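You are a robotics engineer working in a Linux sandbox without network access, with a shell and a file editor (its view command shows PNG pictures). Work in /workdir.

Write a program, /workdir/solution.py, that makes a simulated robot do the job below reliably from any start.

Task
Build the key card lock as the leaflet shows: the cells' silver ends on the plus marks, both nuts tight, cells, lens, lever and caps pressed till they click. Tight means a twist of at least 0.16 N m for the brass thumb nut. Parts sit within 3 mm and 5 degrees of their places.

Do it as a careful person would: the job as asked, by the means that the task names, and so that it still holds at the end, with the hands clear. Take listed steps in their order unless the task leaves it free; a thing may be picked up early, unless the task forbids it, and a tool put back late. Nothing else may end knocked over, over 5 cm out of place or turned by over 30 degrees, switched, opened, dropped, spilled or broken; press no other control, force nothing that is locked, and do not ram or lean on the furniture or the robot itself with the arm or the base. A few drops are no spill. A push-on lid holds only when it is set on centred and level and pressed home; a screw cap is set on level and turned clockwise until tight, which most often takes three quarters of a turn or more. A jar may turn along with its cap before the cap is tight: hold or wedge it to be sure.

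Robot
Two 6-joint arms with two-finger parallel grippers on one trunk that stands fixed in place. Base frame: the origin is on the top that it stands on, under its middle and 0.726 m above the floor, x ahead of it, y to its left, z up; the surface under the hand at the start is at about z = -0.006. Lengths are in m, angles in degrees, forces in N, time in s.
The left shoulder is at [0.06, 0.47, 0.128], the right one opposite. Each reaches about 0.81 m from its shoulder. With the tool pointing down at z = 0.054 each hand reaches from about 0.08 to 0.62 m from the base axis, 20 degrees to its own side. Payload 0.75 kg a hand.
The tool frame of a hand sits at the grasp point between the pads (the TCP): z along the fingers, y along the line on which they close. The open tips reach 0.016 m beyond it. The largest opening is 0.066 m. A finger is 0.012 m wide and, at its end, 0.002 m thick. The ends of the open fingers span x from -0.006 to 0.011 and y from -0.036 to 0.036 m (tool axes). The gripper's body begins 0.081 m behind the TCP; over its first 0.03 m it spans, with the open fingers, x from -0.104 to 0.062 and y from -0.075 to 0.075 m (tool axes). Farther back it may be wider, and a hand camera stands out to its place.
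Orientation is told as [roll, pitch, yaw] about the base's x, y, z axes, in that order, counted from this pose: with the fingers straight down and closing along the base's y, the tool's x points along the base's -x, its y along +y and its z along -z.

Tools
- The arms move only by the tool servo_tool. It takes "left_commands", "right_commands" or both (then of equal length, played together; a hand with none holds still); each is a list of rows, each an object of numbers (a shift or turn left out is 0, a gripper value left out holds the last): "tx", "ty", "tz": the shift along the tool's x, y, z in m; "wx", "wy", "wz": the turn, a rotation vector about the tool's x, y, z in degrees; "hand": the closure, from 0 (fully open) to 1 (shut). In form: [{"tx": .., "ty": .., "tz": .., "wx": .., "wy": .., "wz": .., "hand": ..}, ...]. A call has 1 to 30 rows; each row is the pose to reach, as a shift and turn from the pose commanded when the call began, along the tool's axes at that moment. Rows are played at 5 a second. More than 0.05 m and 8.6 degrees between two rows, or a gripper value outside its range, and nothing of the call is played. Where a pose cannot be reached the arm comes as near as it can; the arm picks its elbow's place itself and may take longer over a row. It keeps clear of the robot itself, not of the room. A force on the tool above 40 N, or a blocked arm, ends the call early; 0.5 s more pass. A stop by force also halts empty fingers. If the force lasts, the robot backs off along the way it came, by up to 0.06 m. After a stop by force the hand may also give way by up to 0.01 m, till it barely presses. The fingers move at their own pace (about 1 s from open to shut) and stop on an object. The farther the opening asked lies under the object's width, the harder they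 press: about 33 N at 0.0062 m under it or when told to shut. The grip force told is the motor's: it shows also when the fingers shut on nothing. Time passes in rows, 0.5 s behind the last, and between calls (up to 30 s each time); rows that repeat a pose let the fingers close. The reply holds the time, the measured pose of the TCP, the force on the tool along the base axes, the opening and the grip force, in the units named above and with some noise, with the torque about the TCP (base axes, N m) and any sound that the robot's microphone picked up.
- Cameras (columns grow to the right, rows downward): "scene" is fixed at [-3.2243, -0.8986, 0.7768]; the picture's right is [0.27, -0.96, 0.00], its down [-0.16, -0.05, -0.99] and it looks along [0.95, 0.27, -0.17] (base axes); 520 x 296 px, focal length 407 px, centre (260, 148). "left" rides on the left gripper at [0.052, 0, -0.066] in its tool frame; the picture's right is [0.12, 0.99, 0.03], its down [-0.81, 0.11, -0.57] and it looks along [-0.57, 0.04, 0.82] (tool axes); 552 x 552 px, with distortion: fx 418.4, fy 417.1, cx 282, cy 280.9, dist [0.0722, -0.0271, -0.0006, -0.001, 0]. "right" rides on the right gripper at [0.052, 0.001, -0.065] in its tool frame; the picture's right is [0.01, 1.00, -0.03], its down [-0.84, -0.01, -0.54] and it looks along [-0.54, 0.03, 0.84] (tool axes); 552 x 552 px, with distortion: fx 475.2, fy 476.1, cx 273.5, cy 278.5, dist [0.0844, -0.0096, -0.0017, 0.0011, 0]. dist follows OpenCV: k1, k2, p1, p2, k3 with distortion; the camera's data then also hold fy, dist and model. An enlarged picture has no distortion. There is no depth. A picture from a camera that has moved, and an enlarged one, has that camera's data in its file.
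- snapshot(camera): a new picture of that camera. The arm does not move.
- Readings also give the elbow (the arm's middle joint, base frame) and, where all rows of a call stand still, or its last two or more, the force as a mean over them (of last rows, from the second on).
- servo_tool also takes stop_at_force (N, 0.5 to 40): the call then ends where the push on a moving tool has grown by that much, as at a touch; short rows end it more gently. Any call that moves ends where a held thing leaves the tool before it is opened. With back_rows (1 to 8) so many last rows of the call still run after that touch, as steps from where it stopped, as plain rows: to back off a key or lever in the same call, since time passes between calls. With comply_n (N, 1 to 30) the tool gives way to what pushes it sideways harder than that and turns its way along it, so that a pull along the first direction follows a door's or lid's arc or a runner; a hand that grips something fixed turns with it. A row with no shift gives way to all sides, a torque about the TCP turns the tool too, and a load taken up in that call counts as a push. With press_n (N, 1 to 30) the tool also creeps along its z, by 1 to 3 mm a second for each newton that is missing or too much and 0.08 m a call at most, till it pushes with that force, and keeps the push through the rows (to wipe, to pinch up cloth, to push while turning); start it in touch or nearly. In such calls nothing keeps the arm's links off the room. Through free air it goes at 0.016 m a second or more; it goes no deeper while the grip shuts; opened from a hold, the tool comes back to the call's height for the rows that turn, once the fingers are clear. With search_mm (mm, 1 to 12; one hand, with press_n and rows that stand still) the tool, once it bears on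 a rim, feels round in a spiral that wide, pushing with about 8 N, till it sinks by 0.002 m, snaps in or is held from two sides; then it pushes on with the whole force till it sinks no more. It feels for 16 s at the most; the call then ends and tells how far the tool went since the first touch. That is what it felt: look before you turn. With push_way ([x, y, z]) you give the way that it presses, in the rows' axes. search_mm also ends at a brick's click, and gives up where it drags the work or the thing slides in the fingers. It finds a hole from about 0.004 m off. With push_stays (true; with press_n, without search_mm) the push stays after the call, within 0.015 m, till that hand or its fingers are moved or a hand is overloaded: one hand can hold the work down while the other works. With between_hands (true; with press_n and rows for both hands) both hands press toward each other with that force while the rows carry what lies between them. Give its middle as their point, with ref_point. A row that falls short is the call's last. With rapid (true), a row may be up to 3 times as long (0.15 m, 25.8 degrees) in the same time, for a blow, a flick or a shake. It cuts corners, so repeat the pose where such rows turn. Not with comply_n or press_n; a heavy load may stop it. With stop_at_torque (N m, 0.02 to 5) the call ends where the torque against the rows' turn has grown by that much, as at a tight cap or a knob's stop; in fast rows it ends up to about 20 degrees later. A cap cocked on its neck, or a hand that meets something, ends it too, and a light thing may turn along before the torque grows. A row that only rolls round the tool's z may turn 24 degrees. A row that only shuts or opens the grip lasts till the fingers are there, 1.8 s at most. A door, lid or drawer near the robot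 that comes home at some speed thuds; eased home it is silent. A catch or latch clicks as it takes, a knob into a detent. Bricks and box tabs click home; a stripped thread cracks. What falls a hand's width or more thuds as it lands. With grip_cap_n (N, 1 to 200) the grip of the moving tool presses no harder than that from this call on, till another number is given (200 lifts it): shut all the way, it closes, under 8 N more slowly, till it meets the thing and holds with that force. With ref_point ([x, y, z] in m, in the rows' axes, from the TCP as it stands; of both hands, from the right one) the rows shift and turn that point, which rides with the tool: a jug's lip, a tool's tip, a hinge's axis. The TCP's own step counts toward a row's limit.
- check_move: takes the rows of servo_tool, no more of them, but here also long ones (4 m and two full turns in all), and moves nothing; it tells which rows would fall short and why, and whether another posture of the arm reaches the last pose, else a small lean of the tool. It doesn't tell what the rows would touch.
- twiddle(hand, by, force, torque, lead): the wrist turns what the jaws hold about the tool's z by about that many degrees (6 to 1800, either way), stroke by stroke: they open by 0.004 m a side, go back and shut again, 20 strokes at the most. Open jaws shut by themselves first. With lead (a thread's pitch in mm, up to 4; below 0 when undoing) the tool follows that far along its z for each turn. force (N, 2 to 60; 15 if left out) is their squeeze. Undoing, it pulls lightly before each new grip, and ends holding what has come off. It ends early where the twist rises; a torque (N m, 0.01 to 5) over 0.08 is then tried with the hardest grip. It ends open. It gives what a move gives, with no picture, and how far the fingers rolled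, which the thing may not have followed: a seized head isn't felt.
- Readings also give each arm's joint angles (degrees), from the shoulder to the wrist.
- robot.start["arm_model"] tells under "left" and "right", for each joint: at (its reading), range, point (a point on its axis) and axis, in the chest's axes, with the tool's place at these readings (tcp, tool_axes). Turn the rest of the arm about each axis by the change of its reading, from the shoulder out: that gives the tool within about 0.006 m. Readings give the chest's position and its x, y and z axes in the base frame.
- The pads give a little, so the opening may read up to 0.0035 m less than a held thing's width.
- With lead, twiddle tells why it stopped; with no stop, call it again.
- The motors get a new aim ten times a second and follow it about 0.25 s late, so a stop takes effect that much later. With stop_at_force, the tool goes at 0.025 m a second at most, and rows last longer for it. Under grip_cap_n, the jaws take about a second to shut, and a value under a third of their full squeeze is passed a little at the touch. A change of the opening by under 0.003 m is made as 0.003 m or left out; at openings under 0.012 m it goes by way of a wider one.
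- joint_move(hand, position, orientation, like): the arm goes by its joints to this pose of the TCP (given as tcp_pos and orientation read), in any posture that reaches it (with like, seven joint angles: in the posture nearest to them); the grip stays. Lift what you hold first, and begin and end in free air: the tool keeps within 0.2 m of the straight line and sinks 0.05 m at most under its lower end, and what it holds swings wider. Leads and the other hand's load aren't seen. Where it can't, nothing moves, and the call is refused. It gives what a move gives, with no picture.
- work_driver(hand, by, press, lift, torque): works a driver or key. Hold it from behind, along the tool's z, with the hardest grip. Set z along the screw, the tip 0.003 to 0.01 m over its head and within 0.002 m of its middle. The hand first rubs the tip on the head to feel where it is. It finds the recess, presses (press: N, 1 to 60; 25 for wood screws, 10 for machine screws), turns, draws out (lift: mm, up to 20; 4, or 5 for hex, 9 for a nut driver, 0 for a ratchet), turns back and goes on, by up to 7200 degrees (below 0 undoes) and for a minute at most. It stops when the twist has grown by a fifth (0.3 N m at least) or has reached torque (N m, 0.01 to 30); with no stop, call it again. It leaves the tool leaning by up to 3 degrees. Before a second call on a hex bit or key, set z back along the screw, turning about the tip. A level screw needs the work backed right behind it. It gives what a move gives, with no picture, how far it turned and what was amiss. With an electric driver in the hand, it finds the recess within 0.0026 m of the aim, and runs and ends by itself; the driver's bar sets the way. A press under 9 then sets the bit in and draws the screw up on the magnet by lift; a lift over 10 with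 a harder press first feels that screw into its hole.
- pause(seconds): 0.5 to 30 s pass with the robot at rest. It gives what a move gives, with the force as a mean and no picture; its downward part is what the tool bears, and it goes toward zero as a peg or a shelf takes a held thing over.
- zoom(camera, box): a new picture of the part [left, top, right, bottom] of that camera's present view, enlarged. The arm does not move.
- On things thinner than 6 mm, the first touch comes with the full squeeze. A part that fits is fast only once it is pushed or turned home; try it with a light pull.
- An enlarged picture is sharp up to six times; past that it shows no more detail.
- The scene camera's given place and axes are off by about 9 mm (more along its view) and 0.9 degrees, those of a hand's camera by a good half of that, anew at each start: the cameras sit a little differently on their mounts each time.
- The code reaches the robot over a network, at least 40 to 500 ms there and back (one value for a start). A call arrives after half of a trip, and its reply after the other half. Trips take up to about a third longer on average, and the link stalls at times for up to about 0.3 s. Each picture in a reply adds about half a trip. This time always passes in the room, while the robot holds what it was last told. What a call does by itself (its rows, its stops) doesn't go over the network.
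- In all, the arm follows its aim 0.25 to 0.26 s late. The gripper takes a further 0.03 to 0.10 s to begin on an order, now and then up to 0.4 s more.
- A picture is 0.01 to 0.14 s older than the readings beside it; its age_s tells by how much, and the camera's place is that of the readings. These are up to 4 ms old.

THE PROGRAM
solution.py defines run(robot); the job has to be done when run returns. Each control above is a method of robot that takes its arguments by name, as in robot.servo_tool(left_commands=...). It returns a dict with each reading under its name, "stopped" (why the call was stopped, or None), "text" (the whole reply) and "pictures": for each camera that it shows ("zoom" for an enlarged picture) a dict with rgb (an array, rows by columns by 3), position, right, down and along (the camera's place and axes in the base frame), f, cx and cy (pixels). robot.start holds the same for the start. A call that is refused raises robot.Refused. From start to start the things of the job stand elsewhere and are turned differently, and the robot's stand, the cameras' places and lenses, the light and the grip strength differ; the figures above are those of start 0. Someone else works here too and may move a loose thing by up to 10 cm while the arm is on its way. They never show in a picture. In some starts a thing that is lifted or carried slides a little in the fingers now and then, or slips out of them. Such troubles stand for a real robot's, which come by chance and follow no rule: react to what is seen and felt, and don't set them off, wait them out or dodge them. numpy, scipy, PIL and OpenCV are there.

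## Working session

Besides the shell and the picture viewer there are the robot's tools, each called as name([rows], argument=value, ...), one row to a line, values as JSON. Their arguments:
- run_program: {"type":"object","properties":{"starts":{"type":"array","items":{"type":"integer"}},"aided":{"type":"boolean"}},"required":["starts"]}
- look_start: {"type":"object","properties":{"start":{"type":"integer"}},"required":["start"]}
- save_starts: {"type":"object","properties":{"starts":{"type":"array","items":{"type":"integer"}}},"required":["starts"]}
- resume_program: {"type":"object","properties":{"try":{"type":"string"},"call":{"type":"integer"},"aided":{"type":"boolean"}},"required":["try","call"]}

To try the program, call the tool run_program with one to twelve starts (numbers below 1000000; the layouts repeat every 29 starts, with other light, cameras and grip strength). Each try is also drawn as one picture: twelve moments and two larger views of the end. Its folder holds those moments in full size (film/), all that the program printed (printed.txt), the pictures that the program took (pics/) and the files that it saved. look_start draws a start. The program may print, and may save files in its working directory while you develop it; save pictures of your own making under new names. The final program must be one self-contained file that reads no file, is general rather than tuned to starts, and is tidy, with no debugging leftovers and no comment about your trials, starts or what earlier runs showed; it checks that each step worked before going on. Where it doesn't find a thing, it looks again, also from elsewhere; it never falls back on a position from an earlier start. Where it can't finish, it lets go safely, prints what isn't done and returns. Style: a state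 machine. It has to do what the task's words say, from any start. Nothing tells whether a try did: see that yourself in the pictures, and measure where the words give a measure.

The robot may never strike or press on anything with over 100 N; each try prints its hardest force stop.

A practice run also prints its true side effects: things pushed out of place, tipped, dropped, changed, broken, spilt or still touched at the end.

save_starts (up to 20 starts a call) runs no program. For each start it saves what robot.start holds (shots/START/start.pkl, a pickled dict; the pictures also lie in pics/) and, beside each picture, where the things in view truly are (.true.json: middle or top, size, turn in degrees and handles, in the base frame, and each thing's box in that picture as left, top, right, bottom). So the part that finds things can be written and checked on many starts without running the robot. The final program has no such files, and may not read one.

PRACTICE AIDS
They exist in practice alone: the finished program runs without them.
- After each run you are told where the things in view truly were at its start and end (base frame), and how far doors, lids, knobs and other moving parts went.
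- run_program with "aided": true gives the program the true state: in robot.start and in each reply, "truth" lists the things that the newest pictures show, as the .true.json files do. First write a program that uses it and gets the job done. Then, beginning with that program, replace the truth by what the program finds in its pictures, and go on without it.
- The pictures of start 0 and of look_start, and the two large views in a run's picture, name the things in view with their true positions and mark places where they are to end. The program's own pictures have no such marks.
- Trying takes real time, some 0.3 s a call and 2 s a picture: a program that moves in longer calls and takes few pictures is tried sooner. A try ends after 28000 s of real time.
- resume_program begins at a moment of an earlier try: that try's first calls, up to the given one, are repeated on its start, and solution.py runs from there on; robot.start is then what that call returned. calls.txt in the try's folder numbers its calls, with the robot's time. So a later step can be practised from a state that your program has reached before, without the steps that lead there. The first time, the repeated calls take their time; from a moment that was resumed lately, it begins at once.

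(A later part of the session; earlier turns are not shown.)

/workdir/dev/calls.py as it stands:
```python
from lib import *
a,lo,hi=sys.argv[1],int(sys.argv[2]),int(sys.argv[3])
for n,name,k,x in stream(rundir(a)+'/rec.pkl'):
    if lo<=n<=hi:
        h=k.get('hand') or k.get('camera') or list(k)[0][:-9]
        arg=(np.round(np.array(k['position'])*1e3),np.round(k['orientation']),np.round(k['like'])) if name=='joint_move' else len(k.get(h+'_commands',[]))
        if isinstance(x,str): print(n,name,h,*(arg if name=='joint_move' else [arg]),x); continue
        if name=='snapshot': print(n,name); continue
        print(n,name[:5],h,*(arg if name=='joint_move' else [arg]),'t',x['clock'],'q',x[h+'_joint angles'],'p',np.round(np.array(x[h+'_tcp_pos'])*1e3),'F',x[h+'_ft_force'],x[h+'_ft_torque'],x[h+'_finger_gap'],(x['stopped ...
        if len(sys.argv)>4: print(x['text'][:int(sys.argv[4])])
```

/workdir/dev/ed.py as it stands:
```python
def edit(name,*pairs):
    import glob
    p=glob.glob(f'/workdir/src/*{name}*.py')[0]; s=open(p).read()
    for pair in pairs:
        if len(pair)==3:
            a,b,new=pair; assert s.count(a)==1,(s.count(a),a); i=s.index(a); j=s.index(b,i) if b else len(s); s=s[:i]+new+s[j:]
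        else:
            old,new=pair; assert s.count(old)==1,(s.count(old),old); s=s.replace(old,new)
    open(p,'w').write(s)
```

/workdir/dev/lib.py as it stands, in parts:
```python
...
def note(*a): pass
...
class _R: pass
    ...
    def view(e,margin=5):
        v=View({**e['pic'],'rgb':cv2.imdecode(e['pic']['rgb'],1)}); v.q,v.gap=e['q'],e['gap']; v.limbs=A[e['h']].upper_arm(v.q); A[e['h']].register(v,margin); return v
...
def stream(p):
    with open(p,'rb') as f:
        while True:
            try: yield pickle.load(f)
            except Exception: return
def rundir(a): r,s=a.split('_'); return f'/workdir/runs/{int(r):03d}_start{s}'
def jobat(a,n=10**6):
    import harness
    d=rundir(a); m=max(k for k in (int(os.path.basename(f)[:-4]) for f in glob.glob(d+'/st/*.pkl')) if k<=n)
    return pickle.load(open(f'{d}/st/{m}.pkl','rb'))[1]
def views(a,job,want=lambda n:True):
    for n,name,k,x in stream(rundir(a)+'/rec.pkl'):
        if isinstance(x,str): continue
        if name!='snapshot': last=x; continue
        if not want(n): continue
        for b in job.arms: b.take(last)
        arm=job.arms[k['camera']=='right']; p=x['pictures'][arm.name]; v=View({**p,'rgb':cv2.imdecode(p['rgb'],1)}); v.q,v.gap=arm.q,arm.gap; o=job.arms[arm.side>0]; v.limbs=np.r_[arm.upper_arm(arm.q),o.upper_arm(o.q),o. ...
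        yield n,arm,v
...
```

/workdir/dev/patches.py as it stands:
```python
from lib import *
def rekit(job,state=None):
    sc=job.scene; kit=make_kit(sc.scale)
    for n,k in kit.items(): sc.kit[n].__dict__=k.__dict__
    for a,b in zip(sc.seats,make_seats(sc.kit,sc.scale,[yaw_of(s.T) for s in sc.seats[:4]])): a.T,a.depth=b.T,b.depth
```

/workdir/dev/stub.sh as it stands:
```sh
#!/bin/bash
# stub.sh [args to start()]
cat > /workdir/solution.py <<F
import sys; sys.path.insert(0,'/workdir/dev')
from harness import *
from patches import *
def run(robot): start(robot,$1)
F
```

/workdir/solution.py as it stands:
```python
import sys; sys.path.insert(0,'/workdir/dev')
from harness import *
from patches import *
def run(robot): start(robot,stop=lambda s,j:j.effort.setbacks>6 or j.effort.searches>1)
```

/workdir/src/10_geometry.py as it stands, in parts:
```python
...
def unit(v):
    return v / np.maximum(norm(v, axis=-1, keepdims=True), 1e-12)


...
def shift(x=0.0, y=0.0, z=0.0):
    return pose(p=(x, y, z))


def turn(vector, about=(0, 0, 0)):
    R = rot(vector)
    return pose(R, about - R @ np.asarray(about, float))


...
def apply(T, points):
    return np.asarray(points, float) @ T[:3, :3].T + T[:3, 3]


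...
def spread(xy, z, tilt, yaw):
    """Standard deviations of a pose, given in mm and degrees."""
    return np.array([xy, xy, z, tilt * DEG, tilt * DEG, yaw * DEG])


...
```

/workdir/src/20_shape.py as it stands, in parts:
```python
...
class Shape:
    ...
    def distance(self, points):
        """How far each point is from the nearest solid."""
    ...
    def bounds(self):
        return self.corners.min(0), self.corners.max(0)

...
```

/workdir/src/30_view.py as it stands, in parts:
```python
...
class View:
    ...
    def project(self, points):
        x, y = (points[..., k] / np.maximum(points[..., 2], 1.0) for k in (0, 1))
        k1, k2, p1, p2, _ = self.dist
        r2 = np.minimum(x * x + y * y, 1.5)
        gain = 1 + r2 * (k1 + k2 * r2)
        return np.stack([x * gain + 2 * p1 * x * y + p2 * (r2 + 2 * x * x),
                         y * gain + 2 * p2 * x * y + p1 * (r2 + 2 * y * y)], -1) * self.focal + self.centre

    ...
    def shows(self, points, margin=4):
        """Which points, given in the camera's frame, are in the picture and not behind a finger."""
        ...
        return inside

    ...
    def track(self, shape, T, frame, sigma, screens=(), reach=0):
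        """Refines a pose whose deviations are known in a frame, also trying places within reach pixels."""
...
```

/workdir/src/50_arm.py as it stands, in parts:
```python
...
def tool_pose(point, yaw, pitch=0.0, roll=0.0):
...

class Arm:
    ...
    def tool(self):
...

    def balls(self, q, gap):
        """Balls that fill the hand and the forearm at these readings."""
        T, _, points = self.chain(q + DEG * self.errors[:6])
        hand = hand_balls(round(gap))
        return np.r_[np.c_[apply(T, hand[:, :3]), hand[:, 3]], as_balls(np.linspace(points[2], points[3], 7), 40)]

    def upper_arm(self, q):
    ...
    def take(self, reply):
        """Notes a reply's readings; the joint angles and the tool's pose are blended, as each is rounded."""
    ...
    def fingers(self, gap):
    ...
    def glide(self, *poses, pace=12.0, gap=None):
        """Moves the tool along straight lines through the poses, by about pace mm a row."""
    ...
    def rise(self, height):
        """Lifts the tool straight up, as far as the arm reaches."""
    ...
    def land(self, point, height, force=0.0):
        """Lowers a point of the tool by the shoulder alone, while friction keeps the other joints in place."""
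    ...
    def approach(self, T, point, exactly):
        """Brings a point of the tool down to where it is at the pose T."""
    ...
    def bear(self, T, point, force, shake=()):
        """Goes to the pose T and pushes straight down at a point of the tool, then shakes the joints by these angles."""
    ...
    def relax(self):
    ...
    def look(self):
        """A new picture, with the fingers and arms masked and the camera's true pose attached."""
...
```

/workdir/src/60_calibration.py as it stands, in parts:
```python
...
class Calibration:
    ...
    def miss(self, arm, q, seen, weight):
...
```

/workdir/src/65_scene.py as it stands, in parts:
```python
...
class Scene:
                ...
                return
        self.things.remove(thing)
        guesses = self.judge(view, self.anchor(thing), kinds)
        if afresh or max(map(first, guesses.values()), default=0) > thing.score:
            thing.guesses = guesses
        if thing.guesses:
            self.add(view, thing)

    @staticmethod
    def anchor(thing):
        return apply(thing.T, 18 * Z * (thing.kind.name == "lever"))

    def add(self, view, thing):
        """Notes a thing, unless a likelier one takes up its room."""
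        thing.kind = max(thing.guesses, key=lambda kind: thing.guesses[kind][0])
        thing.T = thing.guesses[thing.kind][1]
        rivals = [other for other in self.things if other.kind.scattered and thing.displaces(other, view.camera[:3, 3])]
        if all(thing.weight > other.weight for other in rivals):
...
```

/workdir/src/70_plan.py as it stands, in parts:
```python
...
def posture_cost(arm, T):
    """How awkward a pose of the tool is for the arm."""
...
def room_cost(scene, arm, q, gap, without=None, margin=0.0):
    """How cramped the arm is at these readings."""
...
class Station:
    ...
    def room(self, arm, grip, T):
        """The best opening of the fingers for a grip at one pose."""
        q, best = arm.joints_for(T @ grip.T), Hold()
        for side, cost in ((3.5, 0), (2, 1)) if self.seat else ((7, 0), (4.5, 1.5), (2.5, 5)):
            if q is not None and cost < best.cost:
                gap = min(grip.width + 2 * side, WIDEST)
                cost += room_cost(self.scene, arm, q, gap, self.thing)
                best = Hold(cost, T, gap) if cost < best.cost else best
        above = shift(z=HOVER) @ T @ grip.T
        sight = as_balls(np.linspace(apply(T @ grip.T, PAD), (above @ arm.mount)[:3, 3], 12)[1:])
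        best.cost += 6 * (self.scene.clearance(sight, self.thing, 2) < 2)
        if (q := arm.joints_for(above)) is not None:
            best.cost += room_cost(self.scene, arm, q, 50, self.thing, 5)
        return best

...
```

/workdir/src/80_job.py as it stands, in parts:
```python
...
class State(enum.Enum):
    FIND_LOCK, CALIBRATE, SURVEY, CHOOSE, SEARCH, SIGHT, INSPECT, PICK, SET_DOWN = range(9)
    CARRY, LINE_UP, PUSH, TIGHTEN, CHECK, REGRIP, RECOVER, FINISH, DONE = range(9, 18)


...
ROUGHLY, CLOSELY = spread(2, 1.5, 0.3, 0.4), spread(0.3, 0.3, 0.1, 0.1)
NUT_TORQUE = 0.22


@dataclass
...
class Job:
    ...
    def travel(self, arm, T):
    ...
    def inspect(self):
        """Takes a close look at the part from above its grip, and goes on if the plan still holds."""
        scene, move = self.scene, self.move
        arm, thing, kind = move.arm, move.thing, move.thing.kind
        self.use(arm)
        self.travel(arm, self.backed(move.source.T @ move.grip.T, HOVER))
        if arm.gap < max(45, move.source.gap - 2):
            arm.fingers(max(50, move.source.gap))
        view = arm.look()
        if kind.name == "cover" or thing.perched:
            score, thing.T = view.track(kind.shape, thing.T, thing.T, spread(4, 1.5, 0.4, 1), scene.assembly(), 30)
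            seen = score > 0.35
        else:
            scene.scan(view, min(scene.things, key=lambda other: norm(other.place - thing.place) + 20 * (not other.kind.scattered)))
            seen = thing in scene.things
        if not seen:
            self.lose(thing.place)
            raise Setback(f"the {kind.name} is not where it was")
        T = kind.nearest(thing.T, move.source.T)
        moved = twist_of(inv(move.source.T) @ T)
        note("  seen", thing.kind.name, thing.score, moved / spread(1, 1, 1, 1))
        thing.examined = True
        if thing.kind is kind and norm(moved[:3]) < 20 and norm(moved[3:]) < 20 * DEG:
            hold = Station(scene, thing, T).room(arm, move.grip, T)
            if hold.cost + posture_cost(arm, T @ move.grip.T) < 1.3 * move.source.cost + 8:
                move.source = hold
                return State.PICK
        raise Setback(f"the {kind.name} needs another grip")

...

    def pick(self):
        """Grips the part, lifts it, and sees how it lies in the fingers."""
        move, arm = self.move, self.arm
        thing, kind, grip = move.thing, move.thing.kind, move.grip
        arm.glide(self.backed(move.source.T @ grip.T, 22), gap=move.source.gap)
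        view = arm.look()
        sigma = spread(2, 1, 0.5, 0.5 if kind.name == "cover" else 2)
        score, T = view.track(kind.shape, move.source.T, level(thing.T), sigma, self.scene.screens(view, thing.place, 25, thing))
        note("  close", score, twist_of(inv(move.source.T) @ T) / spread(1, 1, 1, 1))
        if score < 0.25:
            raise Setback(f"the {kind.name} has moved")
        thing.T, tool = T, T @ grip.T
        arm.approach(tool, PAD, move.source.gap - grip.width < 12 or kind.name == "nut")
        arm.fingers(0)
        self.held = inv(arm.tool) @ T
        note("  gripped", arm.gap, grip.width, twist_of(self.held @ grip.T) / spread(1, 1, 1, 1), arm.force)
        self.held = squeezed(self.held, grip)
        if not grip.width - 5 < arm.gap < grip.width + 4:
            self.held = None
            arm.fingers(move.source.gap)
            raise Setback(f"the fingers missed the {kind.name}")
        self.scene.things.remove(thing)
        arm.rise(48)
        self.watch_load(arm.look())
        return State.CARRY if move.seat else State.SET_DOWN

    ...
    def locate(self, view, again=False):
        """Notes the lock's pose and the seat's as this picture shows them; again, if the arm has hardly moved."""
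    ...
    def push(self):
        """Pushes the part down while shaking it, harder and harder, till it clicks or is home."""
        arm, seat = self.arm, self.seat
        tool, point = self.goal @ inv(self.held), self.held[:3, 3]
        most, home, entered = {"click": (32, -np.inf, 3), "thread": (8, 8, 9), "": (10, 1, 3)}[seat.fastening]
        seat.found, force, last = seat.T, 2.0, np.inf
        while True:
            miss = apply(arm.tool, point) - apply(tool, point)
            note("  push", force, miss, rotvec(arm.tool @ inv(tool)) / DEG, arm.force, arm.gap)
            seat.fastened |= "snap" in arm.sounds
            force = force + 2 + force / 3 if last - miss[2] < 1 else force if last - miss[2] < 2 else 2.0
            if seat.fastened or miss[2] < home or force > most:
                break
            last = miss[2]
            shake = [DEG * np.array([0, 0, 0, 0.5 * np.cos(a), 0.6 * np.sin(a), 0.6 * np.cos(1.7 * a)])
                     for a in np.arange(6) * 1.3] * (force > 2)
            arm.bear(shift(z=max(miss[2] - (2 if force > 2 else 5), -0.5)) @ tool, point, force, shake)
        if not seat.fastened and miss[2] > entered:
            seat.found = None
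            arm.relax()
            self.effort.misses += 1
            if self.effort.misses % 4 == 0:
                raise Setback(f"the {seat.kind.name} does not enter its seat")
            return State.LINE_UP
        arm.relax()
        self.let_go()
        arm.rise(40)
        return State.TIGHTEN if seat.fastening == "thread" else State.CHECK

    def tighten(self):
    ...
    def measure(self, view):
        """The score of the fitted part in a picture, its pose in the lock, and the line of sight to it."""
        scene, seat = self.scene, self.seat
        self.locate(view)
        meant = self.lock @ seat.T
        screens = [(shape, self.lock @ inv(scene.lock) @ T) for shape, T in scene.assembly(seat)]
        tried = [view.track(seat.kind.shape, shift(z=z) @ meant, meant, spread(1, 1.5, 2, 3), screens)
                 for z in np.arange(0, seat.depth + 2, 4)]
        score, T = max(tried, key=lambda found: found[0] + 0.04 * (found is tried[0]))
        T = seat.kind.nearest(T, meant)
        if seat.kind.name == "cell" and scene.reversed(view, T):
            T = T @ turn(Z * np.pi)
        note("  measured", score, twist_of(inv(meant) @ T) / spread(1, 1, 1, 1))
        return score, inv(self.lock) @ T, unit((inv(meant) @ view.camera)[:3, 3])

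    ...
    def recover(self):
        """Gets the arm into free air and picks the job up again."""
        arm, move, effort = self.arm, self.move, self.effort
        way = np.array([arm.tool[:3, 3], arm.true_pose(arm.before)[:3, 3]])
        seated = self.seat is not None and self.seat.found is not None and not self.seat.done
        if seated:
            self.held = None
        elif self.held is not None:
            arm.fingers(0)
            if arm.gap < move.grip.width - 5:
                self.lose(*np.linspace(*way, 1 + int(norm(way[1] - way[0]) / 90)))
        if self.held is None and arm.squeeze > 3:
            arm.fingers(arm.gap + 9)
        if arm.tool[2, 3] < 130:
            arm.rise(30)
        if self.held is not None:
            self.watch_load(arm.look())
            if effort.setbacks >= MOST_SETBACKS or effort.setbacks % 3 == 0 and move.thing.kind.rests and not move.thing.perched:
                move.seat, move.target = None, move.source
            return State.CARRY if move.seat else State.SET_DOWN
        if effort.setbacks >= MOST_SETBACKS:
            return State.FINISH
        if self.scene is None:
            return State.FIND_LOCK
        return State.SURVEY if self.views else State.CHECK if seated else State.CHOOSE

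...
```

```bash
cd /workdir/dev; python calls.py 23_104 228 240 | cut -c1-130;  python calls.py 23_105 277 290 | cut -c1-130; cat > t_ref.py <<'E'
from lib import *
for a in ('23_104','23_105','23_100','23_101','23_102','23_103'):
    job=jobat(a); rows=[]
    for n,name,k,x in stream(rundir(a)+'/rec.pkl'):
        if name=='joint_move':
            arm=job.arms[k['hand']=='right']; q=np.delete(k['like'],2)*DEG*(-arm.side,1,1,-arm.side,1,-arm.side); b=arm.balls(q,arm.gap)
            u=arm.upper_arm(q); h=b[:-7]
            rows.append((isinstance(x,str),n,*(q/DEG).round(),arm.gap,(KEEP_OUT.distance(h[:,:3]-arm.shoulder*(1,1,0))-h[:,3]).min().round(),(norm(h[:,None,:3]-u[:,:3],axis=2)-h[:,3:]-u[:,3]).min().round()))
        if not isinstance(x,str) and name!='snapshot':
            for b in job.arms: b.take(x)
    R=np.array(rows); print(a); print(R[R[:,0]>0]); G=R[R[:,0]==0]; print(G[np.r_[np.argsort(G[:,-2])[:2],np.argsort(G[:,-1])[:2]]])
E
python t_ref.py
```

```text
228 joint right [ 242. -447.  235.] [-2.  1. -1.] [  9. -33.   0. 118.  -2.  95.  10.] t 335.1 q [9.5, -31.7, 0.0, 118.5, -2.1, 95
229 joint_move left [200. 439.  69.] [ -1.  30. -56.] [ 30. -12.   0. 142. -13.  78. -20.] it found no way there; nothing moved
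230 joint_move left [200. 439.  69.] [ -1.  30. -56.] [ 30. -12.   0. 142. -13.  78. -20.] it found no way there; nothing moved
231 joint_move left [198. 442.  71.] [  0. -30. 125.] [ 29. -13.   0. 142. -13.  79. 160.] it found no way there; nothing moved
232 joint_move left [200. 439.  69.] [ -1.  30. -56.] [ 30. -12.   0. 142. -13.  78. -20.] it found no way there; nothing moved
233 joint_move left [198. 442.  71.] [  0. -30. 125.] [ 29. -13.   0. 142. -13.  79. 160.] it found no way there; nothing moved
234 joint_move left [200. 439.  69.] [ -1.  30. -56.] [ 30. -12.   0. 142. -13.  78. -20.] it found no way there; nothing moved
235 joint_move left [198. 442.  71.] [  0. -30. 125.] [ 29. -13.   0. 142. -13.  79. 160.] it found no way there; nothing moved
277 joint right [ 345. -586.  234.] [-3.  9. 21.] [-17.  -7.   0.  97.  -8.  95. -38.] t 489.2 q [-17.0, -4.8, 0.0, 96.9, -7.5, 95
278 snapshot
279 joint right [ 106. -598.  226.] [ -2.  10. -19.] [-59. -39.   0. 125.  -8. 101. -41.] t 491.7 q [-58.1, -38.4, 0.0, 124.5, -8.
280 snapshot
281 joint right [ 290. -437.  227.] [-2. 10. 53.] [ 15. -20.   0. 111.  -8.  95. -38.] t 496.1 q [14.1, -20.2, 0.0, 112.1, -7.5, 9
282 snapshot
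283 joint_move right [ 159. -369.   64.] [ 31. -17. 172.] [  51.   -5.    0.  138.   -4.   82. -124.] it found no way there; nothi
284 joint_move right [ 163. -369.   63.] [-30.   8.  -3.] [ 57.  -8.   0. 140.  -9.  79.  62.] it found no way there; nothing move
285 joint_move right [ 161. -364.   57.] [-45.  -1.   2.] [ 69.   2.   0. 138. -17.  83.  76.] it found no way there; nothing move
286 joint_move right [ 163. -376.   67.] [-16.  18.  -4.] [ 41. -14.   0. 142.   1.  76.  42.] it found no way there; nothing move
287 joint_move right [ 159. -369.   64.] [ 31. -17. 172.] [  51.   -5.    0.  138.   -4.   82. -124.] it found no way there; nothi
288 joint_move right [ 160. -377.   68.] [ 17. -28. 174.] [  36.   -8.    0.  139.    5.   81. -144.] it found no way there; nothi
289 joint_move right [ 163. -369.   63.] [-30.   8.  -3.] [ 57.  -8.   0. 140.  -9.  79.  62.] it found no way there; nothing move
23_104
[[   1.   229.   -30.   -12.   142.    13.    78.    20.    65.9   -0.    47. ]
 [   1.   230.   -30.   -12.   142.    13.    78.    20.    65.9   -0.    47. ]
 [   1.   231.   -29.   -13.   142.    13.    79.  -160.    65.9   -1.    33. ]
 [   1.   232.   -30.   -12.   142.    13.    78.    20.    65.9   -0.    47. ]
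 [   1.   233.   -29.   -13.   142.    13.    79.  -160.    65.9   -1.    33. ]
 [   1.   234.   -30.   -12.   142.    13.    78.    20.    65.9   -0.    47. ]
 [   1.   235.   -29.   -13.   142.    13.    79.  -160.    65.9   -1.    33. ]]
[[  0.   95.  -69.  -16.  140.    0.   56.   18.   65.9  71.  100. ]
 [  0.  204.   31.   -7.  130.   -2.   59.  123.   65.9 103.  131. ]
 [  0.   89.   36.  -48.  123.   -3.  114.  -19.   65.9 156.   53. ]
 [  0.   93.  -84.  -47.  123.   -3.  113.  -18.   65.9 156.   57. ]]
23_105
[[   1.   283.    51.    -5.   138.    -4.    82.  -124.    66.1   -0.    49. ]
 [   1.   284.    57.    -8.   140.    -9.    79.    62.    66.1   -2.    46. ]
 [   1.   285.    69.     2.   138.   -17.    83.    76.    66.1    1.    53. ]
 [   1.   286.    41.   -14.   142.     1.    76.    42.    66.1   -6.    39. ]
 [   1.   287.    51.    -5.   138.    -4.    82.  -124.    66.1   -0.    49. ]
 [   1.   288.    36.    -8.   139.     5.    81.  -144.    66.1   -4.    44. ]
 [   1.   289.    57.    -8.   140.    -9.    79.    62.    66.1   -2.    46. ]]
[[  0.  199.   40.  -42.  141.   -2.   89.   -5.   20.   49.   27. ]
 [  0.  107.  -89.  -14.  136.   -1.   58.  106.   10.1  85.   96. ]
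 [  0.  199.   40.  -42.  141.   -2.   89.   -5.   20.   49.   27. ]
 [  0.  255.   30.  -49.  132.   -1.   97.  -61.   66.1 109.   41. ]]
23_100
[]
[[  0.  539.    1.  -10.  140.    4.   79.   11.   65.9  11.   63. ]
 [  0.  346.   74.  -20.  144.   14.   58.   84.   25.8  54.   59. ]
 [  0.  556.    9.  -50.  135.   -3.  104.   -2.   65.9  98.   29. ]
 [  0.  583.   48.  -45.  133.  -10.   99.  -46.   65.9  98.   32. ]]
23_101
[]
[[  0.  163.   47.  -16.  143.    7.   75.   12.   20.3  20.   53. ]
 [  0.  329.   22.  -22.  144.  -11.   62.  -49.   66.   26.   57. ]
 [  0.  375.  -62.  -45.  129.   -5.  105.  -42.   66.  116.   43. ]
 [  0.  379.   58.  -44.  129.   -5.  104.  -42.   66.  116.   48. ]]
23_102
[]
[[  0.  665.  -21.  -18.  143.   -6.   75.  -18.   65.9   9.   52. ]
 [  0.  293.   19.  -28.  147.   -1.   59.   31.   65.9  26.   55. ]
 [  0.  665.  -21.  -18.  143.   -6.   75.  -18.   65.9   9.   52. ]
 [  0.  293.   19.  -28.  147.   -1.   59.   31.   65.9  26.   55. ]]
23_103
[]
[[  0.  617.   90.  -15.  141.   -4.   51.   -0.   11.6  64.   97. ]
 [  0.  511.  -96.  -16.  138.    1.   57.   -9.   65.6  75.  100. ]
 [  0.  792.   27.  -53.  133.    1.   98.  -66.   65.9 109.   26. ]
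 [  0.  796.  -66.  -41.  126.   -5.  101.  -40.   65.9 121.   58. ]]
```

```bash
cd /workdir/dev; grep -B14 -A6 "left the tool" ../runs/023_start100/log.txt | grep -v "off \|route\|trim\|  #"| cut -c1-130;  grep -B14 -A26 "left the tool" ../runs/023_start105/log.txt | grep -v "off \|route\|trim\|  #"| cut -c1-130; grep -l "left the tool" ../runs/*/log.txt ../runs/*/printed.txt ../runs/*/calls.txt
```

```text
  seen nut 0.70 [1.27 -1. 2.11 0. 0.13 0. ]
PICK nut @540 t=865
  close 0.83 [-0.27 0.03 -0.03 -0. -0.01 0. ]
  glided [-0.33 0.09 0.12]
  landed [-0.33 0.09 0.12]
  gripped 22.00 22.58 [-0.61 -0.07 -0.58 0.02 -0.1 -0.08] [0.4 0.2 2.6]
  held 0.68 22.00 [-0.62 -0.02 -0.14 0.01 -0.56 -0.09]
CARRY nut @546 t=874
SETBACK the left arm stopped: stopped (left hand): the held thing left the tool; the commanded pose is now the measured one
RECOVER nut @547 t=876
CHOOSE nut @550 t=881
  plan nut none
SEARCH nut @550 t=881
PICK cell @95 t=159
  close 0.72 [0.13 0.18 0.31 0. -0.32 0.09]
  glided [0.59 1.4 -0.95]
  landed [0.59 1.4 -0.95]
  gripped 12.10 13.25 [-0.44 1.57 -1.52 -0.25 0.16 0.1 ] [-0.2 1.5 2.9]
  held 0.77 12.10 [-0.87 -0.05 -1.37 -0.25 0.32 -0.24]
CARRY cell @101 t=170
  SOUND heard: thud
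SETBACK the left arm stopped: stopped (left hand): the held thing left the tool; the commanded pose is now the measured one
RECOVER cell @104 t=176
CHOOSE cell @106 t=179
  plan cell left cost 2 (0,2) gaps 27,20 from [ 66. 230.] to seat lean 0
INSPECT cell @106 t=179
  seen cell 0.79 [-1.45 -2.01 0.67 -0. -0.36 -3.13]
PICK cell @109 t=182
  close 0.71 [-0.15 0.38 0.88 -0. -0.24 -0.09]
  glided [-0.36 0.82 -0.69]
  landed [-0.36 0.82 -0.69]
  gripped 12.10 13.25 [0.67 0.99 -1.53 -0.23 0.24 -0.04] [-0.5 -0.2 1.9]
  held 0.78 12.10 [0.68 -0.06 -0.46 -0.23 -1.08 0.14]
CARRY cell @115 t=193
  held 0.67 12.10 [0.92 0.16 -0.67 -0.23 -1.29 0.32]
  located 0.69 0.69 [-0.16 0.09 0.35] [0. 0. 0.01]
LINE_UP cell @117 t=196
  held 0.64 12.10 [1.03 0.09 -0.81 -0.23 -1.2 0.35]
../runs/018_start0/log.txt
../runs/019_start0/log.txt
../runs/021_start100/log.txt
../runs/023_start100/log.txt
../runs/023_start105/log.txt
../runs/021_start100/printed.txt
../runs/023_start100/printed.txt
../runs/023_start105/printed.txt
```

```bash
cd /workdir/dev; python calls.py 23_100 543 556 | cut -c1-200;  python calls.py 23_105 99 106 | cut -c1-200; grep -B12 "SETBACK.*left the tool" ../runs/021_start100/log.txt | grep -v "off \|route\|trim\|  #"| cut -c1-130; python - <<'E'
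from lib import *
job=jobat('23_100')
for n,arm,v in views('23_100',job,lambda n:n>547):
    p=apply(inv(v.camera),[[411,382,3]])
    if v.shows(p)[0]: print(n,552-v.project(p),norm(p),[t for t in v.truth if 'nut' in str(t)] if n<600 else '')
E
```

```text
543 servo left 6 t 870.5 q [-0.3, 0.7, 0.0, 143.1, -4.9, 65.6, -8.6] p [203. 486.  12.] F [1.3, 0.4, 2.4] [-0.01, 0.1, -0.02] 0.037  
544 servo left 3 t 872.1 q [-0.4, 0.8, 0.0, 143.1, -4.9, 65.6, -8.6] p [203. 487.  11.] F [0.4, 0.2, 2.6] [0.0, 0.01, -0.02] 0.022  
545 servo left 6 t 874.0 q [-0.3, -7.9, 0.0, 139.9, -4.4, 77.5, -10.0] p [203. 486.  59.] F [-0.6, 0.5, -3.3] [0.0, -0.07, -0.03] 0.022  
546 snapshot
547 joint left [364. 283.  88.] [   1.   12. -113.] [ 38.   7.   0. 110. -12.  66. -70.] t 876.4 q [22.1, 0.1, 0.0, 125.1, -12.4, 71.5, -36.9] p [308. 413.  68.] F [2.9, -0.6, -0.8] [-0.05, -0.08, 0.0
548 servo left 3 t 877.6 q [21.4, -0.2, 0.0, 125.4, -12.3, 71.9, -36.7] p [305. 417.  68.] F [2.8, -0.6, -1.7] [-0.03, -0.06, -0.03] 0.0  
549 servo left 3 t 879.5 q [21.4, -0.2, 0.0, 125.4, -12.2, 72.1, -36.5] p [305. 417.  68.] F [2.0, -0.8, -1.4] [0.0, -0.1, 0.0] 0.0101  
550 servo left 4 t 881.0 q [20.9, -5.2, 0.0, 122.9, -11.6, 78.7, -37.5] p [302. 420. 104.] F [0.3, 0.7, -2.4] [-0.03, -0.09, 0.01] 0.0101  
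551 joint left [243. 422. 203.] [ -3.   8. -10.] [ 11. -27.   0. 121.   3.  94.   2.] t 882.4 q [11.8, -25.3, 0.0, 121.8, 2.8, 93.9, 1.3] p [242. 422. 194.] F [0.2, -0.6, -2.6] [0.04, -0.09, 0.0] 0.01
552 servo left 3 t 884.3 q [11.2, -25.4, 0.0, 121.7, 3.2, 94.1, 1.1] p [242. 423. 196.] F [-0.2, -1.0, -1.6] [0.0, -0.06, -0.03] 0.0659  
553 snapshot
554 joint left [375. 387. 123.] [ -3.   9. -11.] [ 13.   3.   0. 107.   3.  79.   1.] t 886.7 q [12.8, 2.9, 0.0, 108.2, 3.1, 78.9, 1.1] p [370. 389. 120.] F [-3.4, 0.9, -1.6] [0.0, 0.06, 0.0] 0.0659  
555 snapshot
556 joint left [135. 471. 195.] [-3. 10. 10.] [ -9. -50.   0. 135.   3. 104.   2.] t 889.5 q [-8.4, -49.2, 0.0, 134.9, 3.0, 104.3, 2.1] p [137. 471. 195.] F [2.6, 0.1, 1.1] [0.03, -0.06, -0.01] 0.0659
99 servo left 3 t 168.0 q [84.1, 20.1, 0.0, 104.6, 1.3, 55.9, -104.0] p [98. 68. 19.] F [-0.2, 1.5, 2.9] [0.0, -0.02, -0.03] 0.0121  
100 servo left 5 t 169.8 q [84.0, 15.4, 0.0, 101.2, 1.1, 63.9, -103.8] p [98. 68. 68.] F [-0.2, 0.3, -2.8] [-0.09, 0.0, 0.01] 0.0121  
101 snapshot
102 joint left [ 99.  66. 137.] [  2.  -1. 173.] [  84.   10.    0.   95.    1.   73. -104.] t 171.8 q [84.0, 11.8, 0.0, 96.2, 1.1, 72.5, -103.7] p [ 99.  68. 118.] F [0.4, -1.2, -1.9] [-0.09, 0.02, 0
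103 joint left [ 86. 224. 262.] [  1.   0. 172.] [  84.  -21.    0.  105.   -0.   95. -104.] t 173.4 q [83.8, -20.1, 0.0, 105.1, 0.1, 94.8, -104.1] p [ 87. 219. 256.] F [0.7, -2.4, 0.9] [-0.12, 0.0, -
104 joint left [185. 250. 261.] [  0.  -0. -87.] [ 60. -20.   0. 104.  -0.  95. -27.] t 175.5 q [65.2, -19.8, 0.0, 105.0, -0.2, 95.1, -40.7] p [166. 241. 256.] F [-0.9, -0.2, -0.3] [0.04, -0.02, 0.01]
105 servo left 3 t 177.0 q [65.5, -19.8, 0.0, 105.0, -0.2, 95.1, -41.2] p [165. 241. 256.] F [0.3, -0.3, 0.7] [0.0, -0.01, 0.02] 0.0  
106 servo left 3 t 178.7 q [65.7, -19.8, 0.0, 105.0, -0.2, 95.1, -41.2] p [165. 240. 256.] F [-0.5, 0.9, -0.4] [0.03, 0.01, 0.01] 0.0101  
LINE_UP nut @520 t=775
  held 0.66 22.00 [0.39 0.08 1.05 0.49 0.35 0.23]
  located 0.67 0.86 [0.14 0.23 -1.3 ] [0.2 0.05 -0. ]
PUSH nut @524 t=780
  push 2.00 [-1.14 -0.41 10.33] [0.41 0.47 -0.17] [-0.9 1. 0.8] 22.00
  push 2.00 [-1.18 -0.81 8.26] [-0.05 0.18 -0.22] [-3.4 1.6 19.3] 22.00
  push 2.00 [-1.05 -0.71 7.61] [-0.11 0.14 -0.2 ] [-5.3 2.3 21.7] 22.00
  push 4.67 [-1.02 -0.82 7.48] [-0.06 0.03 0.13] [-3.2 1.8 18.7] 22.00
TIGHTEN nut @527 t=786
SETBACK the left arm stopped: stopped in row 7 (left hand): the held thing left the tool; the commanded pose is now the measured o
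--
CHOOSE nut @604 t=948
  plan nut left cost 17 (2,1) gaps 37,37 from [198. 494.] to [130.   0.] lean 10
INSPECT nut @604 t=948
  seen nut 0.71 [-0.4 0.44 -0.33 -0.08 -0.13 -0. ]
PICK nut @607 t=953
  close 0.69 [-0.18 -0.07 -0.1 -0. -0.06 -0. ]
  glided [-0.37 -0.09 0.21]
  landed [-0.37 -0.09 0.21]
  gripped 22.00 22.58 [-0.28 -0.01 -0.18 0.08 -0.07 0.06] [0.1 0.5 3.4]
SETBACK the left arm stopped: stopped in row 5 (left hand): the held thing left the tool; the commanded pose is now the measured o
553 [[288.75 204.21]] 342.88522303452174 [{'name': 'brass thumb nut', 'centre': [0.411, 0.382, 0.001], 'size': [0.023, 0.023, 0.013], 'yaw': -28.0, 'tilt': 48, 'foot_top_z': [-0.015, 0.018]}, {'name': 'brass thumb nut', 'centre': [0.305, 0.248, 0.055], 'size': [0.023, 0.023, 0.013], 'yaw': -38.0, 'tilt': 0, 'foot_top_z': [0.048, 0.062]}]
555 [[276.94 334.58]] 212.10312314115484 [{'name': 'brass thumb nut', 'centre': [0.411, 0.382, 0.001], 'size': [0.023, 0.023, 0.013], 'yaw': -28.0, 'tilt': 48, 'foot_top_z': [-0.015, 0.018]}, {'name': 'brass thumb nut', 'centre': [0.305, 0.248, 0.055], 'size': [0.023, 0.023, 0.013], 'yaw': -38.0, 'tilt': 0, 'foot_top_z': [0.048, 0.062]}]
557 [[437.38 123.79]] 421.667767575596 [{'name': 'brass thumb nut', 'centre': [0.411, 0.382, 0.001], 'size': [0.023, 0.023, 0.013], 'yaw': -28.0, 'tilt': 48, 'foot_top_z': [-0.015, 0.018]}, {'name': 'brass thumb nut', 'centre': [0.305, 0.248, 0.055], 'size': [0.023, 0.023, 0.013], 'yaw': -38.0, 'tilt': 0, 'foot_top_z': [0.048, 0.062]}]
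559 [[320.4  312.81]] 299.1785178533826 [{'name': 'brass thumb nut', 'centre': [0.411, 0.382, 0.001], 'size': [0.023, 0.023, 0.013], 'yaw': -28.0, 'tilt': 48, 'foot_top_z': [-0.015, 0.018]}, {'name': 'brass thumb nut', 'centre': [0.305, 0.248, 0.055], 'size': [0.023, 0.023, 0.013], 'yaw': -38.0, 'tilt': 0, 'foot_top_z': [0.048, 0.062]}]
561 [[454.86 230.71]] 354.8808201568609 [{'name': 'brass thumb nut', 'centre': [0.411, 0.382, 0.001], 'size': [0.023, 0.023, 0.013], 'yaw': -28.0, 'tilt': 48, 'foot_top_z': [-0.015, 0.018]}, {'name': 'brass thumb nut', 'centre': [0.305, 0.248, 0.055], 'size': [0.023, 0.023, 0.013], 'yaw': -38.0, 'tilt': 0, 'foot_top_z': [0.048, 0.062]}]
563 [[240.93 122.25]] 400.3526705663264 [{'name': 'brass thumb nut', 'centre': [0.411, 0.382, 0.001], 'size': [0.023, 0.023, 0.013], 'yaw': -28.0, 'tilt': 48, 'foot_top_z': [-0.015, 0.018]}, {'name': 'brass thumb nut', 'centre': [0.305, 0.248, 0.055], 'size': [0.023, 0.023, 0.013], 'yaw': -38.0, 'tilt': 0, 'foot_top_z': [0.048, 0.062]}]
565 [[137.92 255.39]] 331.94937954182456 [{'name': 'brass thumb nut', 'centre': [0.411, 0.382, 0.001], 'size': [0.023, 0.023, 0.013], 'yaw': -28.0, 'tilt': 48, 'foot_top_z': [-0.015, 0.018]}, {'name': 'brass thumb nut', 'centre': [0.305, 0.248, 0.055], 'size': [0.023, 0.023, 0.013], 'yaw': -38.0, 'tilt': 0, 'foot_top_z': [0.048, 0.062]}]
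567 [[503.12 440.9 ]] 306.75554198685893 [{'name': 'brass thumb nut', 'centre': [0.411, 0.382, 0.001], 'size': [0.023, 0.023, 0.013], 'yaw': -28.0, 'tilt': 48, 'foot_top_z': [-0.015, 0.018]}, {'name': 'brass thumb nut', 'centre': [0.305, 0.248, 0.055], 'size': [0.023, 0.023, 0.013], 'yaw': -38.0, 'tilt': 0, 'foot_top_z': [0.048, 0.062]}]
578 [[ 24.59 493.91]] 310.44058398970003 [{'name': 'brass thumb nut', 'centre': [0.411, 0.382, 0.001], 'size': [0.023, 0.023, 0.013], 'yaw': -28.0, 'tilt': 48, 'foot_top_z': [-0.015, 0.018]}, {'name': 'brass thumb nut', 'centre': [0.305, 0.248, 0.055], 'size': [0.023, 0.023, 0.013], 'yaw': -38.0, 'tilt': 0, 'foot_top_z': [0.048, 0.062]}]
582 [[528.12 542.3 ]] 306.7178496763451 [{'name': 'brass thumb nut', 'centre': [0.411, 0.382, 0.001], 'size': [0.023, 0.023, 0.013], 'yaw': -28.0, 'tilt': 48, 'foot_top_z': [-0.015, 0.018]}, {'name': 'brass thumb nut', 'centre': [0.305, 0.248, 0.055], 'size': [0.023, 0.023, 0.013], 'yaw': -38.0, 'tilt': 0, 'foot_top_z': [0.048, 0.062]}]
586 [[342.16 207.48]] 342.7827933626113 [{'name': 'brass thumb nut', 'centre': [0.411, 0.382, 0.001], 'size': [0.023, 0.023, 0.013], 'yaw': -28.0, 'tilt': 48, 'foot_top_z': [-0.015, 0.018]}, {'name': 'brass thumb nut', 'centre': [0.305, 0.248, 0.055], 'size': [0.023, 0.023, 0.013], 'yaw': -38.0, 'tilt': 0, 'foot_top_z': [0.048, 0.062]}]
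588 [[ 51.62 104.68]] 460.43560251980034 [{'name': 'brass thumb nut', 'centre': [0.411, 0.382, 0.001], 'size': [0.023, 0.023, 0.013], 'yaw': -28.0, 'tilt': 48, 'foot_top_z': [-0.015, 0.018]}, {'name': 'brass thumb nut', 'centre': [0.305, 0.248, 0.055], 'size': [0.023, 0.023, 0.013], 'yaw': -38.0, 'tilt': 0, 'foot_top_z': [0.048, 0.062]}]
617 [[415.71 203.68]] 358.3126608803492 
```

```bash
cd /workdir/dev; python - <<'E'
from ed import edit
edit('50_arm',('''    def balls(self, q, gap):''','''    def backed(self, tool, height):
        """The tool's pose on its way down to a grip. A rolled tool comes in along its fingers at the last,
        and close to the arm's foot it comes from outside."""
        sideways = tool[:3, 1] * tool[2, 1] * min(height, 18)
        out = (tool[:3, 3] - self.shoulder) * (1, 1, 0)
        return shift(*height * Z - sideways + unit(out) * np.clip(160 - norm(out), 0, max(height - 30, 0))) @ tool

    def balls(self, q, gap):'''))
edit('70_plan',('''        above = shift(z=HOVER) @ T @ grip.T
''','''        above = arm.backed(T @ grip.T, HOVER)
'''),('room_cost(self.scene, arm, q, 50, self.thing, 5)','room_cost(self.scene, arm, q, 60, self.thing, 4)'))
edit('80_job',('self.travel(arm, self.backed(','self.travel(arm, arm.backed('),
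('''    @staticmethod
    def backed(''','    def pick(self)',''),
('''        arm.glide(self.backed(move.source.T @ grip.T, 22), gap=move.source.gap)
''','''        arm.fingers(move.source.gap)
        arm.glide(arm.backed(move.source.T @ grip.T, 22))
'''),
('CARRY, LINE_UP, PUSH, TIGHTEN, CHECK, REGRIP, RECOVER, FINISH, DONE = range(9, 18)','CARRY, LINE_UP, PUSH, PRESS, TIGHTEN, CHECK, REGRIP, RECOVER, FINISH, DONE = range(9, 19)'),
('"click": (32, -np.inf, 3)','"click": (32, -3.5, 3)'),
('''        return State.TIGHTEN if seat.fastening == "thread" else State.CHECK
''','''        if seat.fastened or not seat.fastening:
            return State.CHECK
        return State.TIGHTEN if seat.fastening == "thread" else State.PRESS

    def press(self):
        """Presses on the top of a part that has not clicked in the grip, with the fingertips."""
        seat = self.seat
        tops = [seat.T @ tool_pose(seat.kind.shape.bounds[1] * Z, yaw) @ shift(*-TIP) for yaw in (0, np.pi)]
        arm, top = min(itertools.product(self.arms, tops), key=lambda way: posture_cost(way[0], self.scene.lock @ way[1]))
        self.use(arm)
        self.travel(arm, shift(z=35) @ self.scene.lock @ top)
        self.locate(arm.look())
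        tool, arm.sounds = self.lock @ top, ""
        arm.fingers(5)
        arm.approach(shift(z=8) @ tool, TIP, True)
        arm.land(TIP, apply(tool, TIP)[2], 1.0)
        for force in (8, 15, 22, 27, 31, 35):
            arm.bear(tool, TIP, force, SHAKE)
            note("  press", force, apply(arm.tool, TIP) - apply(tool, TIP), arm.force)
            if "snap" in arm.sounds:
                break
        seat.fastened = "snap" in arm.sounds
        arm.relax()
        arm.rise(40)
        return State.CHECK
'''),
('''            shake = [DEG''','''        if not seat.fastened and miss[2] > entered''','''            arm.bear(shift(z=max(miss[2] - (2 if force > 2 else 5), -0.5)) @ tool, point, force, SHAKE * (force > 2))
'''),
('''NUT_TORQUE = 0.22
''','''NUT_TORQUE = 0.22
SHAKE = [DEG * np.array([0, 0, 0, 0.5 * np.cos(a), 0.6 * np.sin(a), 0.6 * np.cos(1.7 * a)]) for a in np.arange(6) * 1.3]
'''),
('''        if seated:
            self.held = None
''','''        if seated:
            self.held = None
            self.seat.fastened |= self.seat.fastening == "click" and "snap" in arm.sounds
'''))
E
ls ../runs/023_start103/st | sort -n | awk '$1>640 && $1<700' | tr '\n' ' '; ./stub.sh "stop=lambda s,j:j.effort.setbacks>2 or j.effort.searches>0 or j.effort.flaws>0,resume='/workdir/runs/023_start103/st/660.pkl',patch=rekit"
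```

```text
643.pkl 647.pkl 653.pkl 655.pkl 660.pkl 680.pkl 685.pkl 693.pkl 
```

resume_program(try="023_start103", call=660, aided=true)

```text
start 103: the program ran to its end; ended at 1242 s after 30 calls; force stops 0; side effects: none; picture: runs/024_start103/film.png
truly, at the start (base frame, m): circuit board middle [0.431, -0.298, 0.004], turned 8.0 degrees; reader coil middle [0.322, -0.253, 0.002], turned -129.0 degrees; lock motor middle [0.136, -0.052, 0.006], turned 111.0 degrees; lever hub middle [0.03, 0.11, 0.006], turned 12.0 degrees; spring ring middle [0.154, -0.124, 0.002], turned 7.0 degrees; square spindle middle [0.391, -0.22, 0.026], turned 119.0 degrees; key cylinder middle [0.494, 0.361, 0.008], turned -136.0 degrees; lock cover middle [0.38, 0.01, 0.013], turned -88.0 degrees; orange lock cell middle [0.348, 0.268, 0.004], turned 180.0 degrees; orange lock cell middle [0.454, -0.202, 0.004], turned -149.0 degrees; orange lock cell middle [0.246, 0.183, 0.004], turned -67.0 degrees; orange lock cell middle [0.328, -0.303, 0.004], turned 140.0 degrees; brass thumb nut middle [0.043, 0.248, 0.004], turned -164.0 degrees; brass thumb nut middle [0.371, -0.342, 0.004], turned 121.0 degrees; reader lens middle [0.268, 0.267, 0.003], turned -76.0 degrees; keyhole cap middle [0.073, 0.011, 0.003], turned -132.0 degrees
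truly, at the end (base frame, m): circuit board middle [0.262, -0.044, 0.039], turned -79.0 degrees; reader coil middle [0.262, -0.044, 0.038], turned 159.0 degrees; lock cover middle [0.262, -0.045, 0.042], turned -79.0 degrees; brass thumb nut middle [0.29, -0.195, 0.06], turned 170.0 degrees; brass thumb nut middle [0.234, 0.103, 0.06], turned 108.0 degrees; reader lens middle [0.268, 0.267, 0.003], turned -76.0 degrees; keyhole cap middle [0.073, 0.011, 0.003], turned -132.0 degrees; door lever middle [0.225, -0.133, 0.064], turned -79.0 degrees; wooden spindle holder middle [0.391, -0.22, 0.007], turned -64.0 degrees; carton of spare cells middle [0.465, 0.51, 0.026], turned -78.0 degrees; card lock leaflet middle [0.564, 0.016, 0.138], turned -79.0 degrees
sim 1241 real 103 cpu 3
```

```bash
cd /workdir/dev; grep -v "off \|route\|trim" ../runs/024_start103/log.txt| cut -c1-130; python show.py 24_103 14 28 30 z=0.9
```

```text
PUSH lever @0 t=0
  push 2.00 [0.45 -0.47 24.38] [-0.29 0.29 0.41] [0. -1.9 -1.1] 25.10
  push 2.00 [-0.33 -1.55 16.68] [-0.32 0.25 -0.02] [0.3 0.3 0. ] 25.10
  push 2.00 [0. -1.36 8.32] [-0.28 0.18 -0.2 ] [1.8 0.2 -0.1] 25.10
  push 2.00 [-0.14 -1.89 -0.4 ] [-0.21 0.09 0. ] [0.4 0.7 0.3] 25.10
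  push 2.00 [-0.15 -1.37 -1.17] [-0.25 0.14 0.02] [-2.6 -3.7 5.2] 25.10
  push 4.67 [-0.31 -0.57 -1.57] [-0.07 0.11 0. ] [-0.7 0.1 12.1] 25.10
  push 8.22 [-0.85 -1.11 -1.75] [-0.23 0.2 -0.03] [1.3 1.6 15.1] 25.10
  push 12.96 [-1.55 -1.05 -2.89] [-0.16 0.17 -0.01] [1.2 1.2 16.9] 25.10
  push 12.96 [-1.9 -1.73 -2.86] [-0.36 0.2 0.09] [0.6 2.5 15.2] 25.10
  push 19.28 [-2.29 -1.89 -3.76] [-0.32 0.25 0.02] [0. 0.4 15. ] 25.10
PRESS lever @12 t=1202
  # 14
  located 0.68 0.00 [0.01 0.97 0.57] [0.15 -0.32 -0. ]
  glided [0.21 -0. -0.38]
  landed [0.21 -0. -0.38]
  press 8 [5.2 0.77 -0.41] [5.3 2.1 15.3]
  press 15 [3.65 -0.07 0.23] [7.5 5.9 18.3]
  press 22 [4.04 -0.36 -0.05] [8.6 7.2 22.5]
  press 27 [4.73 -0.3 -0.43] [8.8 7.1 25.6]
  press 31 [4.86 -0.56 -0.64] [11.2 10.6 32.2]
  press 35 [5.19 -0.33 -0.87] [11.3 8.5 34.5]
CHECK lever @25 t=1232
  # 28
  located 0.71 0.00 [0.05 0.42 0.43] [0.15 -0.32 -0. ]
  measured 0.22 [-2.34 0.04 1.23 -1.84 -1.71 3.29]
  # 30
  located 0.70 0.00 [-1.15 0.01 -0.24] [0.15 -0.32 0. ]
  measured 0.46 [2.2 -1.24 -0.05 5.45 1.56 -0.83]
  sits lever 0.46 [2.12 -2.93 -3.47] [5.45 1.56 -0.83] False
REGRIP lever @30 t=1241
```

View /workdir/view/a.png

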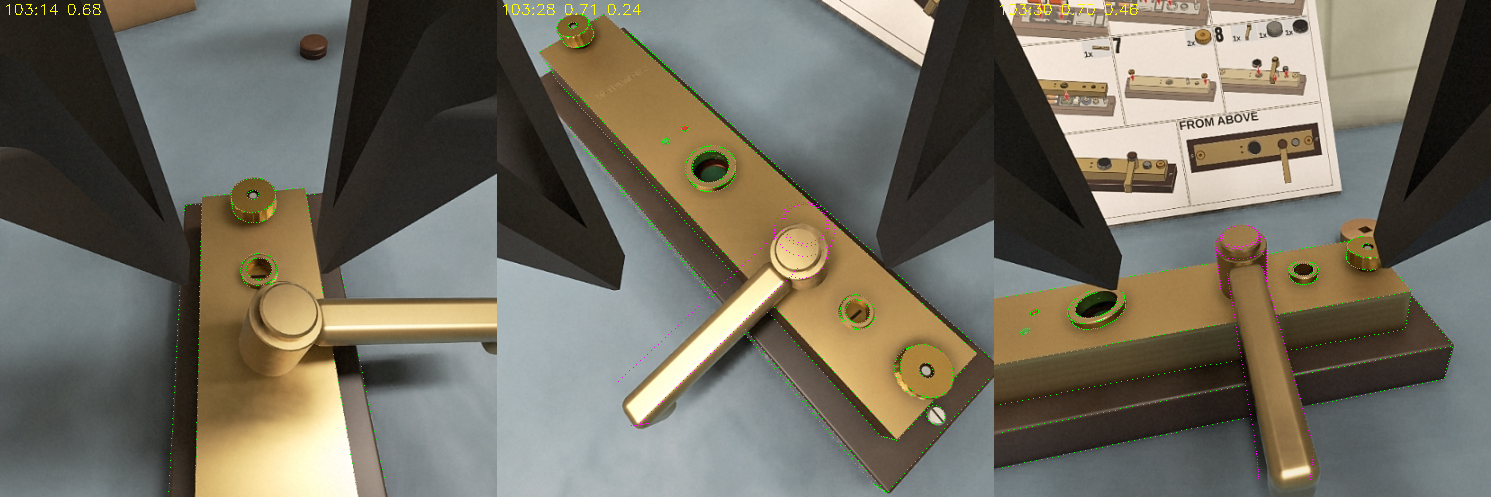

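```bash
cd /workdir/dev; python - <<'E'
from ed import edit
edit('80_job',('''        self.locate(arm.look())
        tool, arm.sounds = self.lock @ top, ""
''','''        seat.fastened = "snap" in arm.sounds''','''        score, found, _ = self.measure(arm.look())
        if score < 0.3:
            return State.CHECK
        tool, arm.sounds = self.lock @ top, ""
        aside = apply(self.lock @ found @ inv(seat.T) @ top, TIP) - apply(tool, TIP)
        arm.fingers(5)
        arm.approach(shift(*aside + 6 * Z) @ tool, TIP, True)
        arm.land(TIP, apply(tool, TIP)[2] + aside[2] - 1, 2.0)
        for force in (4, 4, 8, 15, 22, 27, 31, 35):
            arm.bear(tool, TIP, force, SHAKE)
            note("  press", force, apply(arm.tool, TIP) - apply(tool, TIP), arm.force)
            if "snap" in arm.sounds:
                break
'''),
('''        tried = [view.track(seat.kind.shape, shift(z=z) @ meant''','''        score, T = max(tried, key=lambda found''','''        starts = [shift(z=z) for z in np.arange(0, seat.depth + 2, 4)]
        starts += [shift(z=droop / 4) @ turn(X * droop * DEG, -13 * Z) for droop in (5, 9, 13) if seat.kind.name == "lever"]
        tried = [view.track(seat.kind.shape, meant @ start, meant, spread(1, 1.5, 2, 3), screens) for start in starts]
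'''))
E
./stub.sh "stop=lambda s,j:j.effort.setbacks>2 or j.effort.searches>0 or j.effort.flaws>0,resume='/workdir/runs/023_start103/st/660.pkl',patch=rekit"
```

```text
(no output)
```

resume_program(try="023_start103", call=660, aided=true)

```text
start 103: the program ran to its end; ended at 1433 s after 141 calls; force stops 0; side effects: none; picture: runs/025_start103/film.png
truly, at the start (base frame, m): circuit board middle [0.431, -0.298, 0.004], turned 8.0 degrees; reader coil middle [0.322, -0.253, 0.002], turned -129.0 degrees; lock motor middle [0.136, -0.052, 0.006], turned 111.0 degrees; lever hub middle [0.03, 0.11, 0.006], turned 12.0 degrees; spring ring middle [0.154, -0.124, 0.002], turned 7.0 degrees; square spindle middle [0.391, -0.22, 0.026], turned 119.0 degrees; key cylinder middle [0.494, 0.361, 0.008], turned -136.0 degrees; lock cover middle [0.38, 0.01, 0.013], turned -88.0 degrees; orange lock cell middle [0.348, 0.268, 0.004], turned 180.0 degrees; orange lock cell middle [0.454, -0.202, 0.004], turned -149.0 degrees; orange lock cell middle [0.246, 0.183, 0.004], turned -67.0 degrees; orange lock cell middle [0.328, -0.303, 0.004], turned 140.0 degrees; brass thumb nut middle [0.043, 0.248, 0.004], turned -164.0 degrees; brass thumb nut middle [0.371, -0.342, 0.004], turned 121.0 degrees; reader lens middle [0.268, 0.267, 0.003], turned -76.0 degrees; keyhole cap middle [0.073, 0.011, 0.003], turned -132.0 degrees
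truly, at the end (base frame, m): lock cover middle [0.262, -0.045, 0.042], turned -79.0 degrees; brass thumb nut middle [0.29, -0.195, 0.06], turned 170.0 degrees; brass thumb nut middle [0.234, 0.103, 0.06], turned 108.0 degrees; reader lens middle [0.262, -0.044, 0.059], turned -171.0 degrees; keyhole cap middle [0.283, -0.157, 0.059], turned 164.0 degrees; door lever middle [0.23, -0.132, 0.071], turned -76.0 degrees; lever cap middle [0.276, -0.121, 0.091], turned 50.0 degrees; carton of spare cells middle [0.465, 0.51, 0.026], turned -78.0 degrees; wooden spindle holder middle [0.391, -0.22, 0.007], turned -64.0 degrees; carton of blank cards middle [0.527, -0.502, 0.027], turned -59.0 degrees
pick: the keyhole cap has moved
The lock is built.
sim 1433 real 344 cpu 15
```

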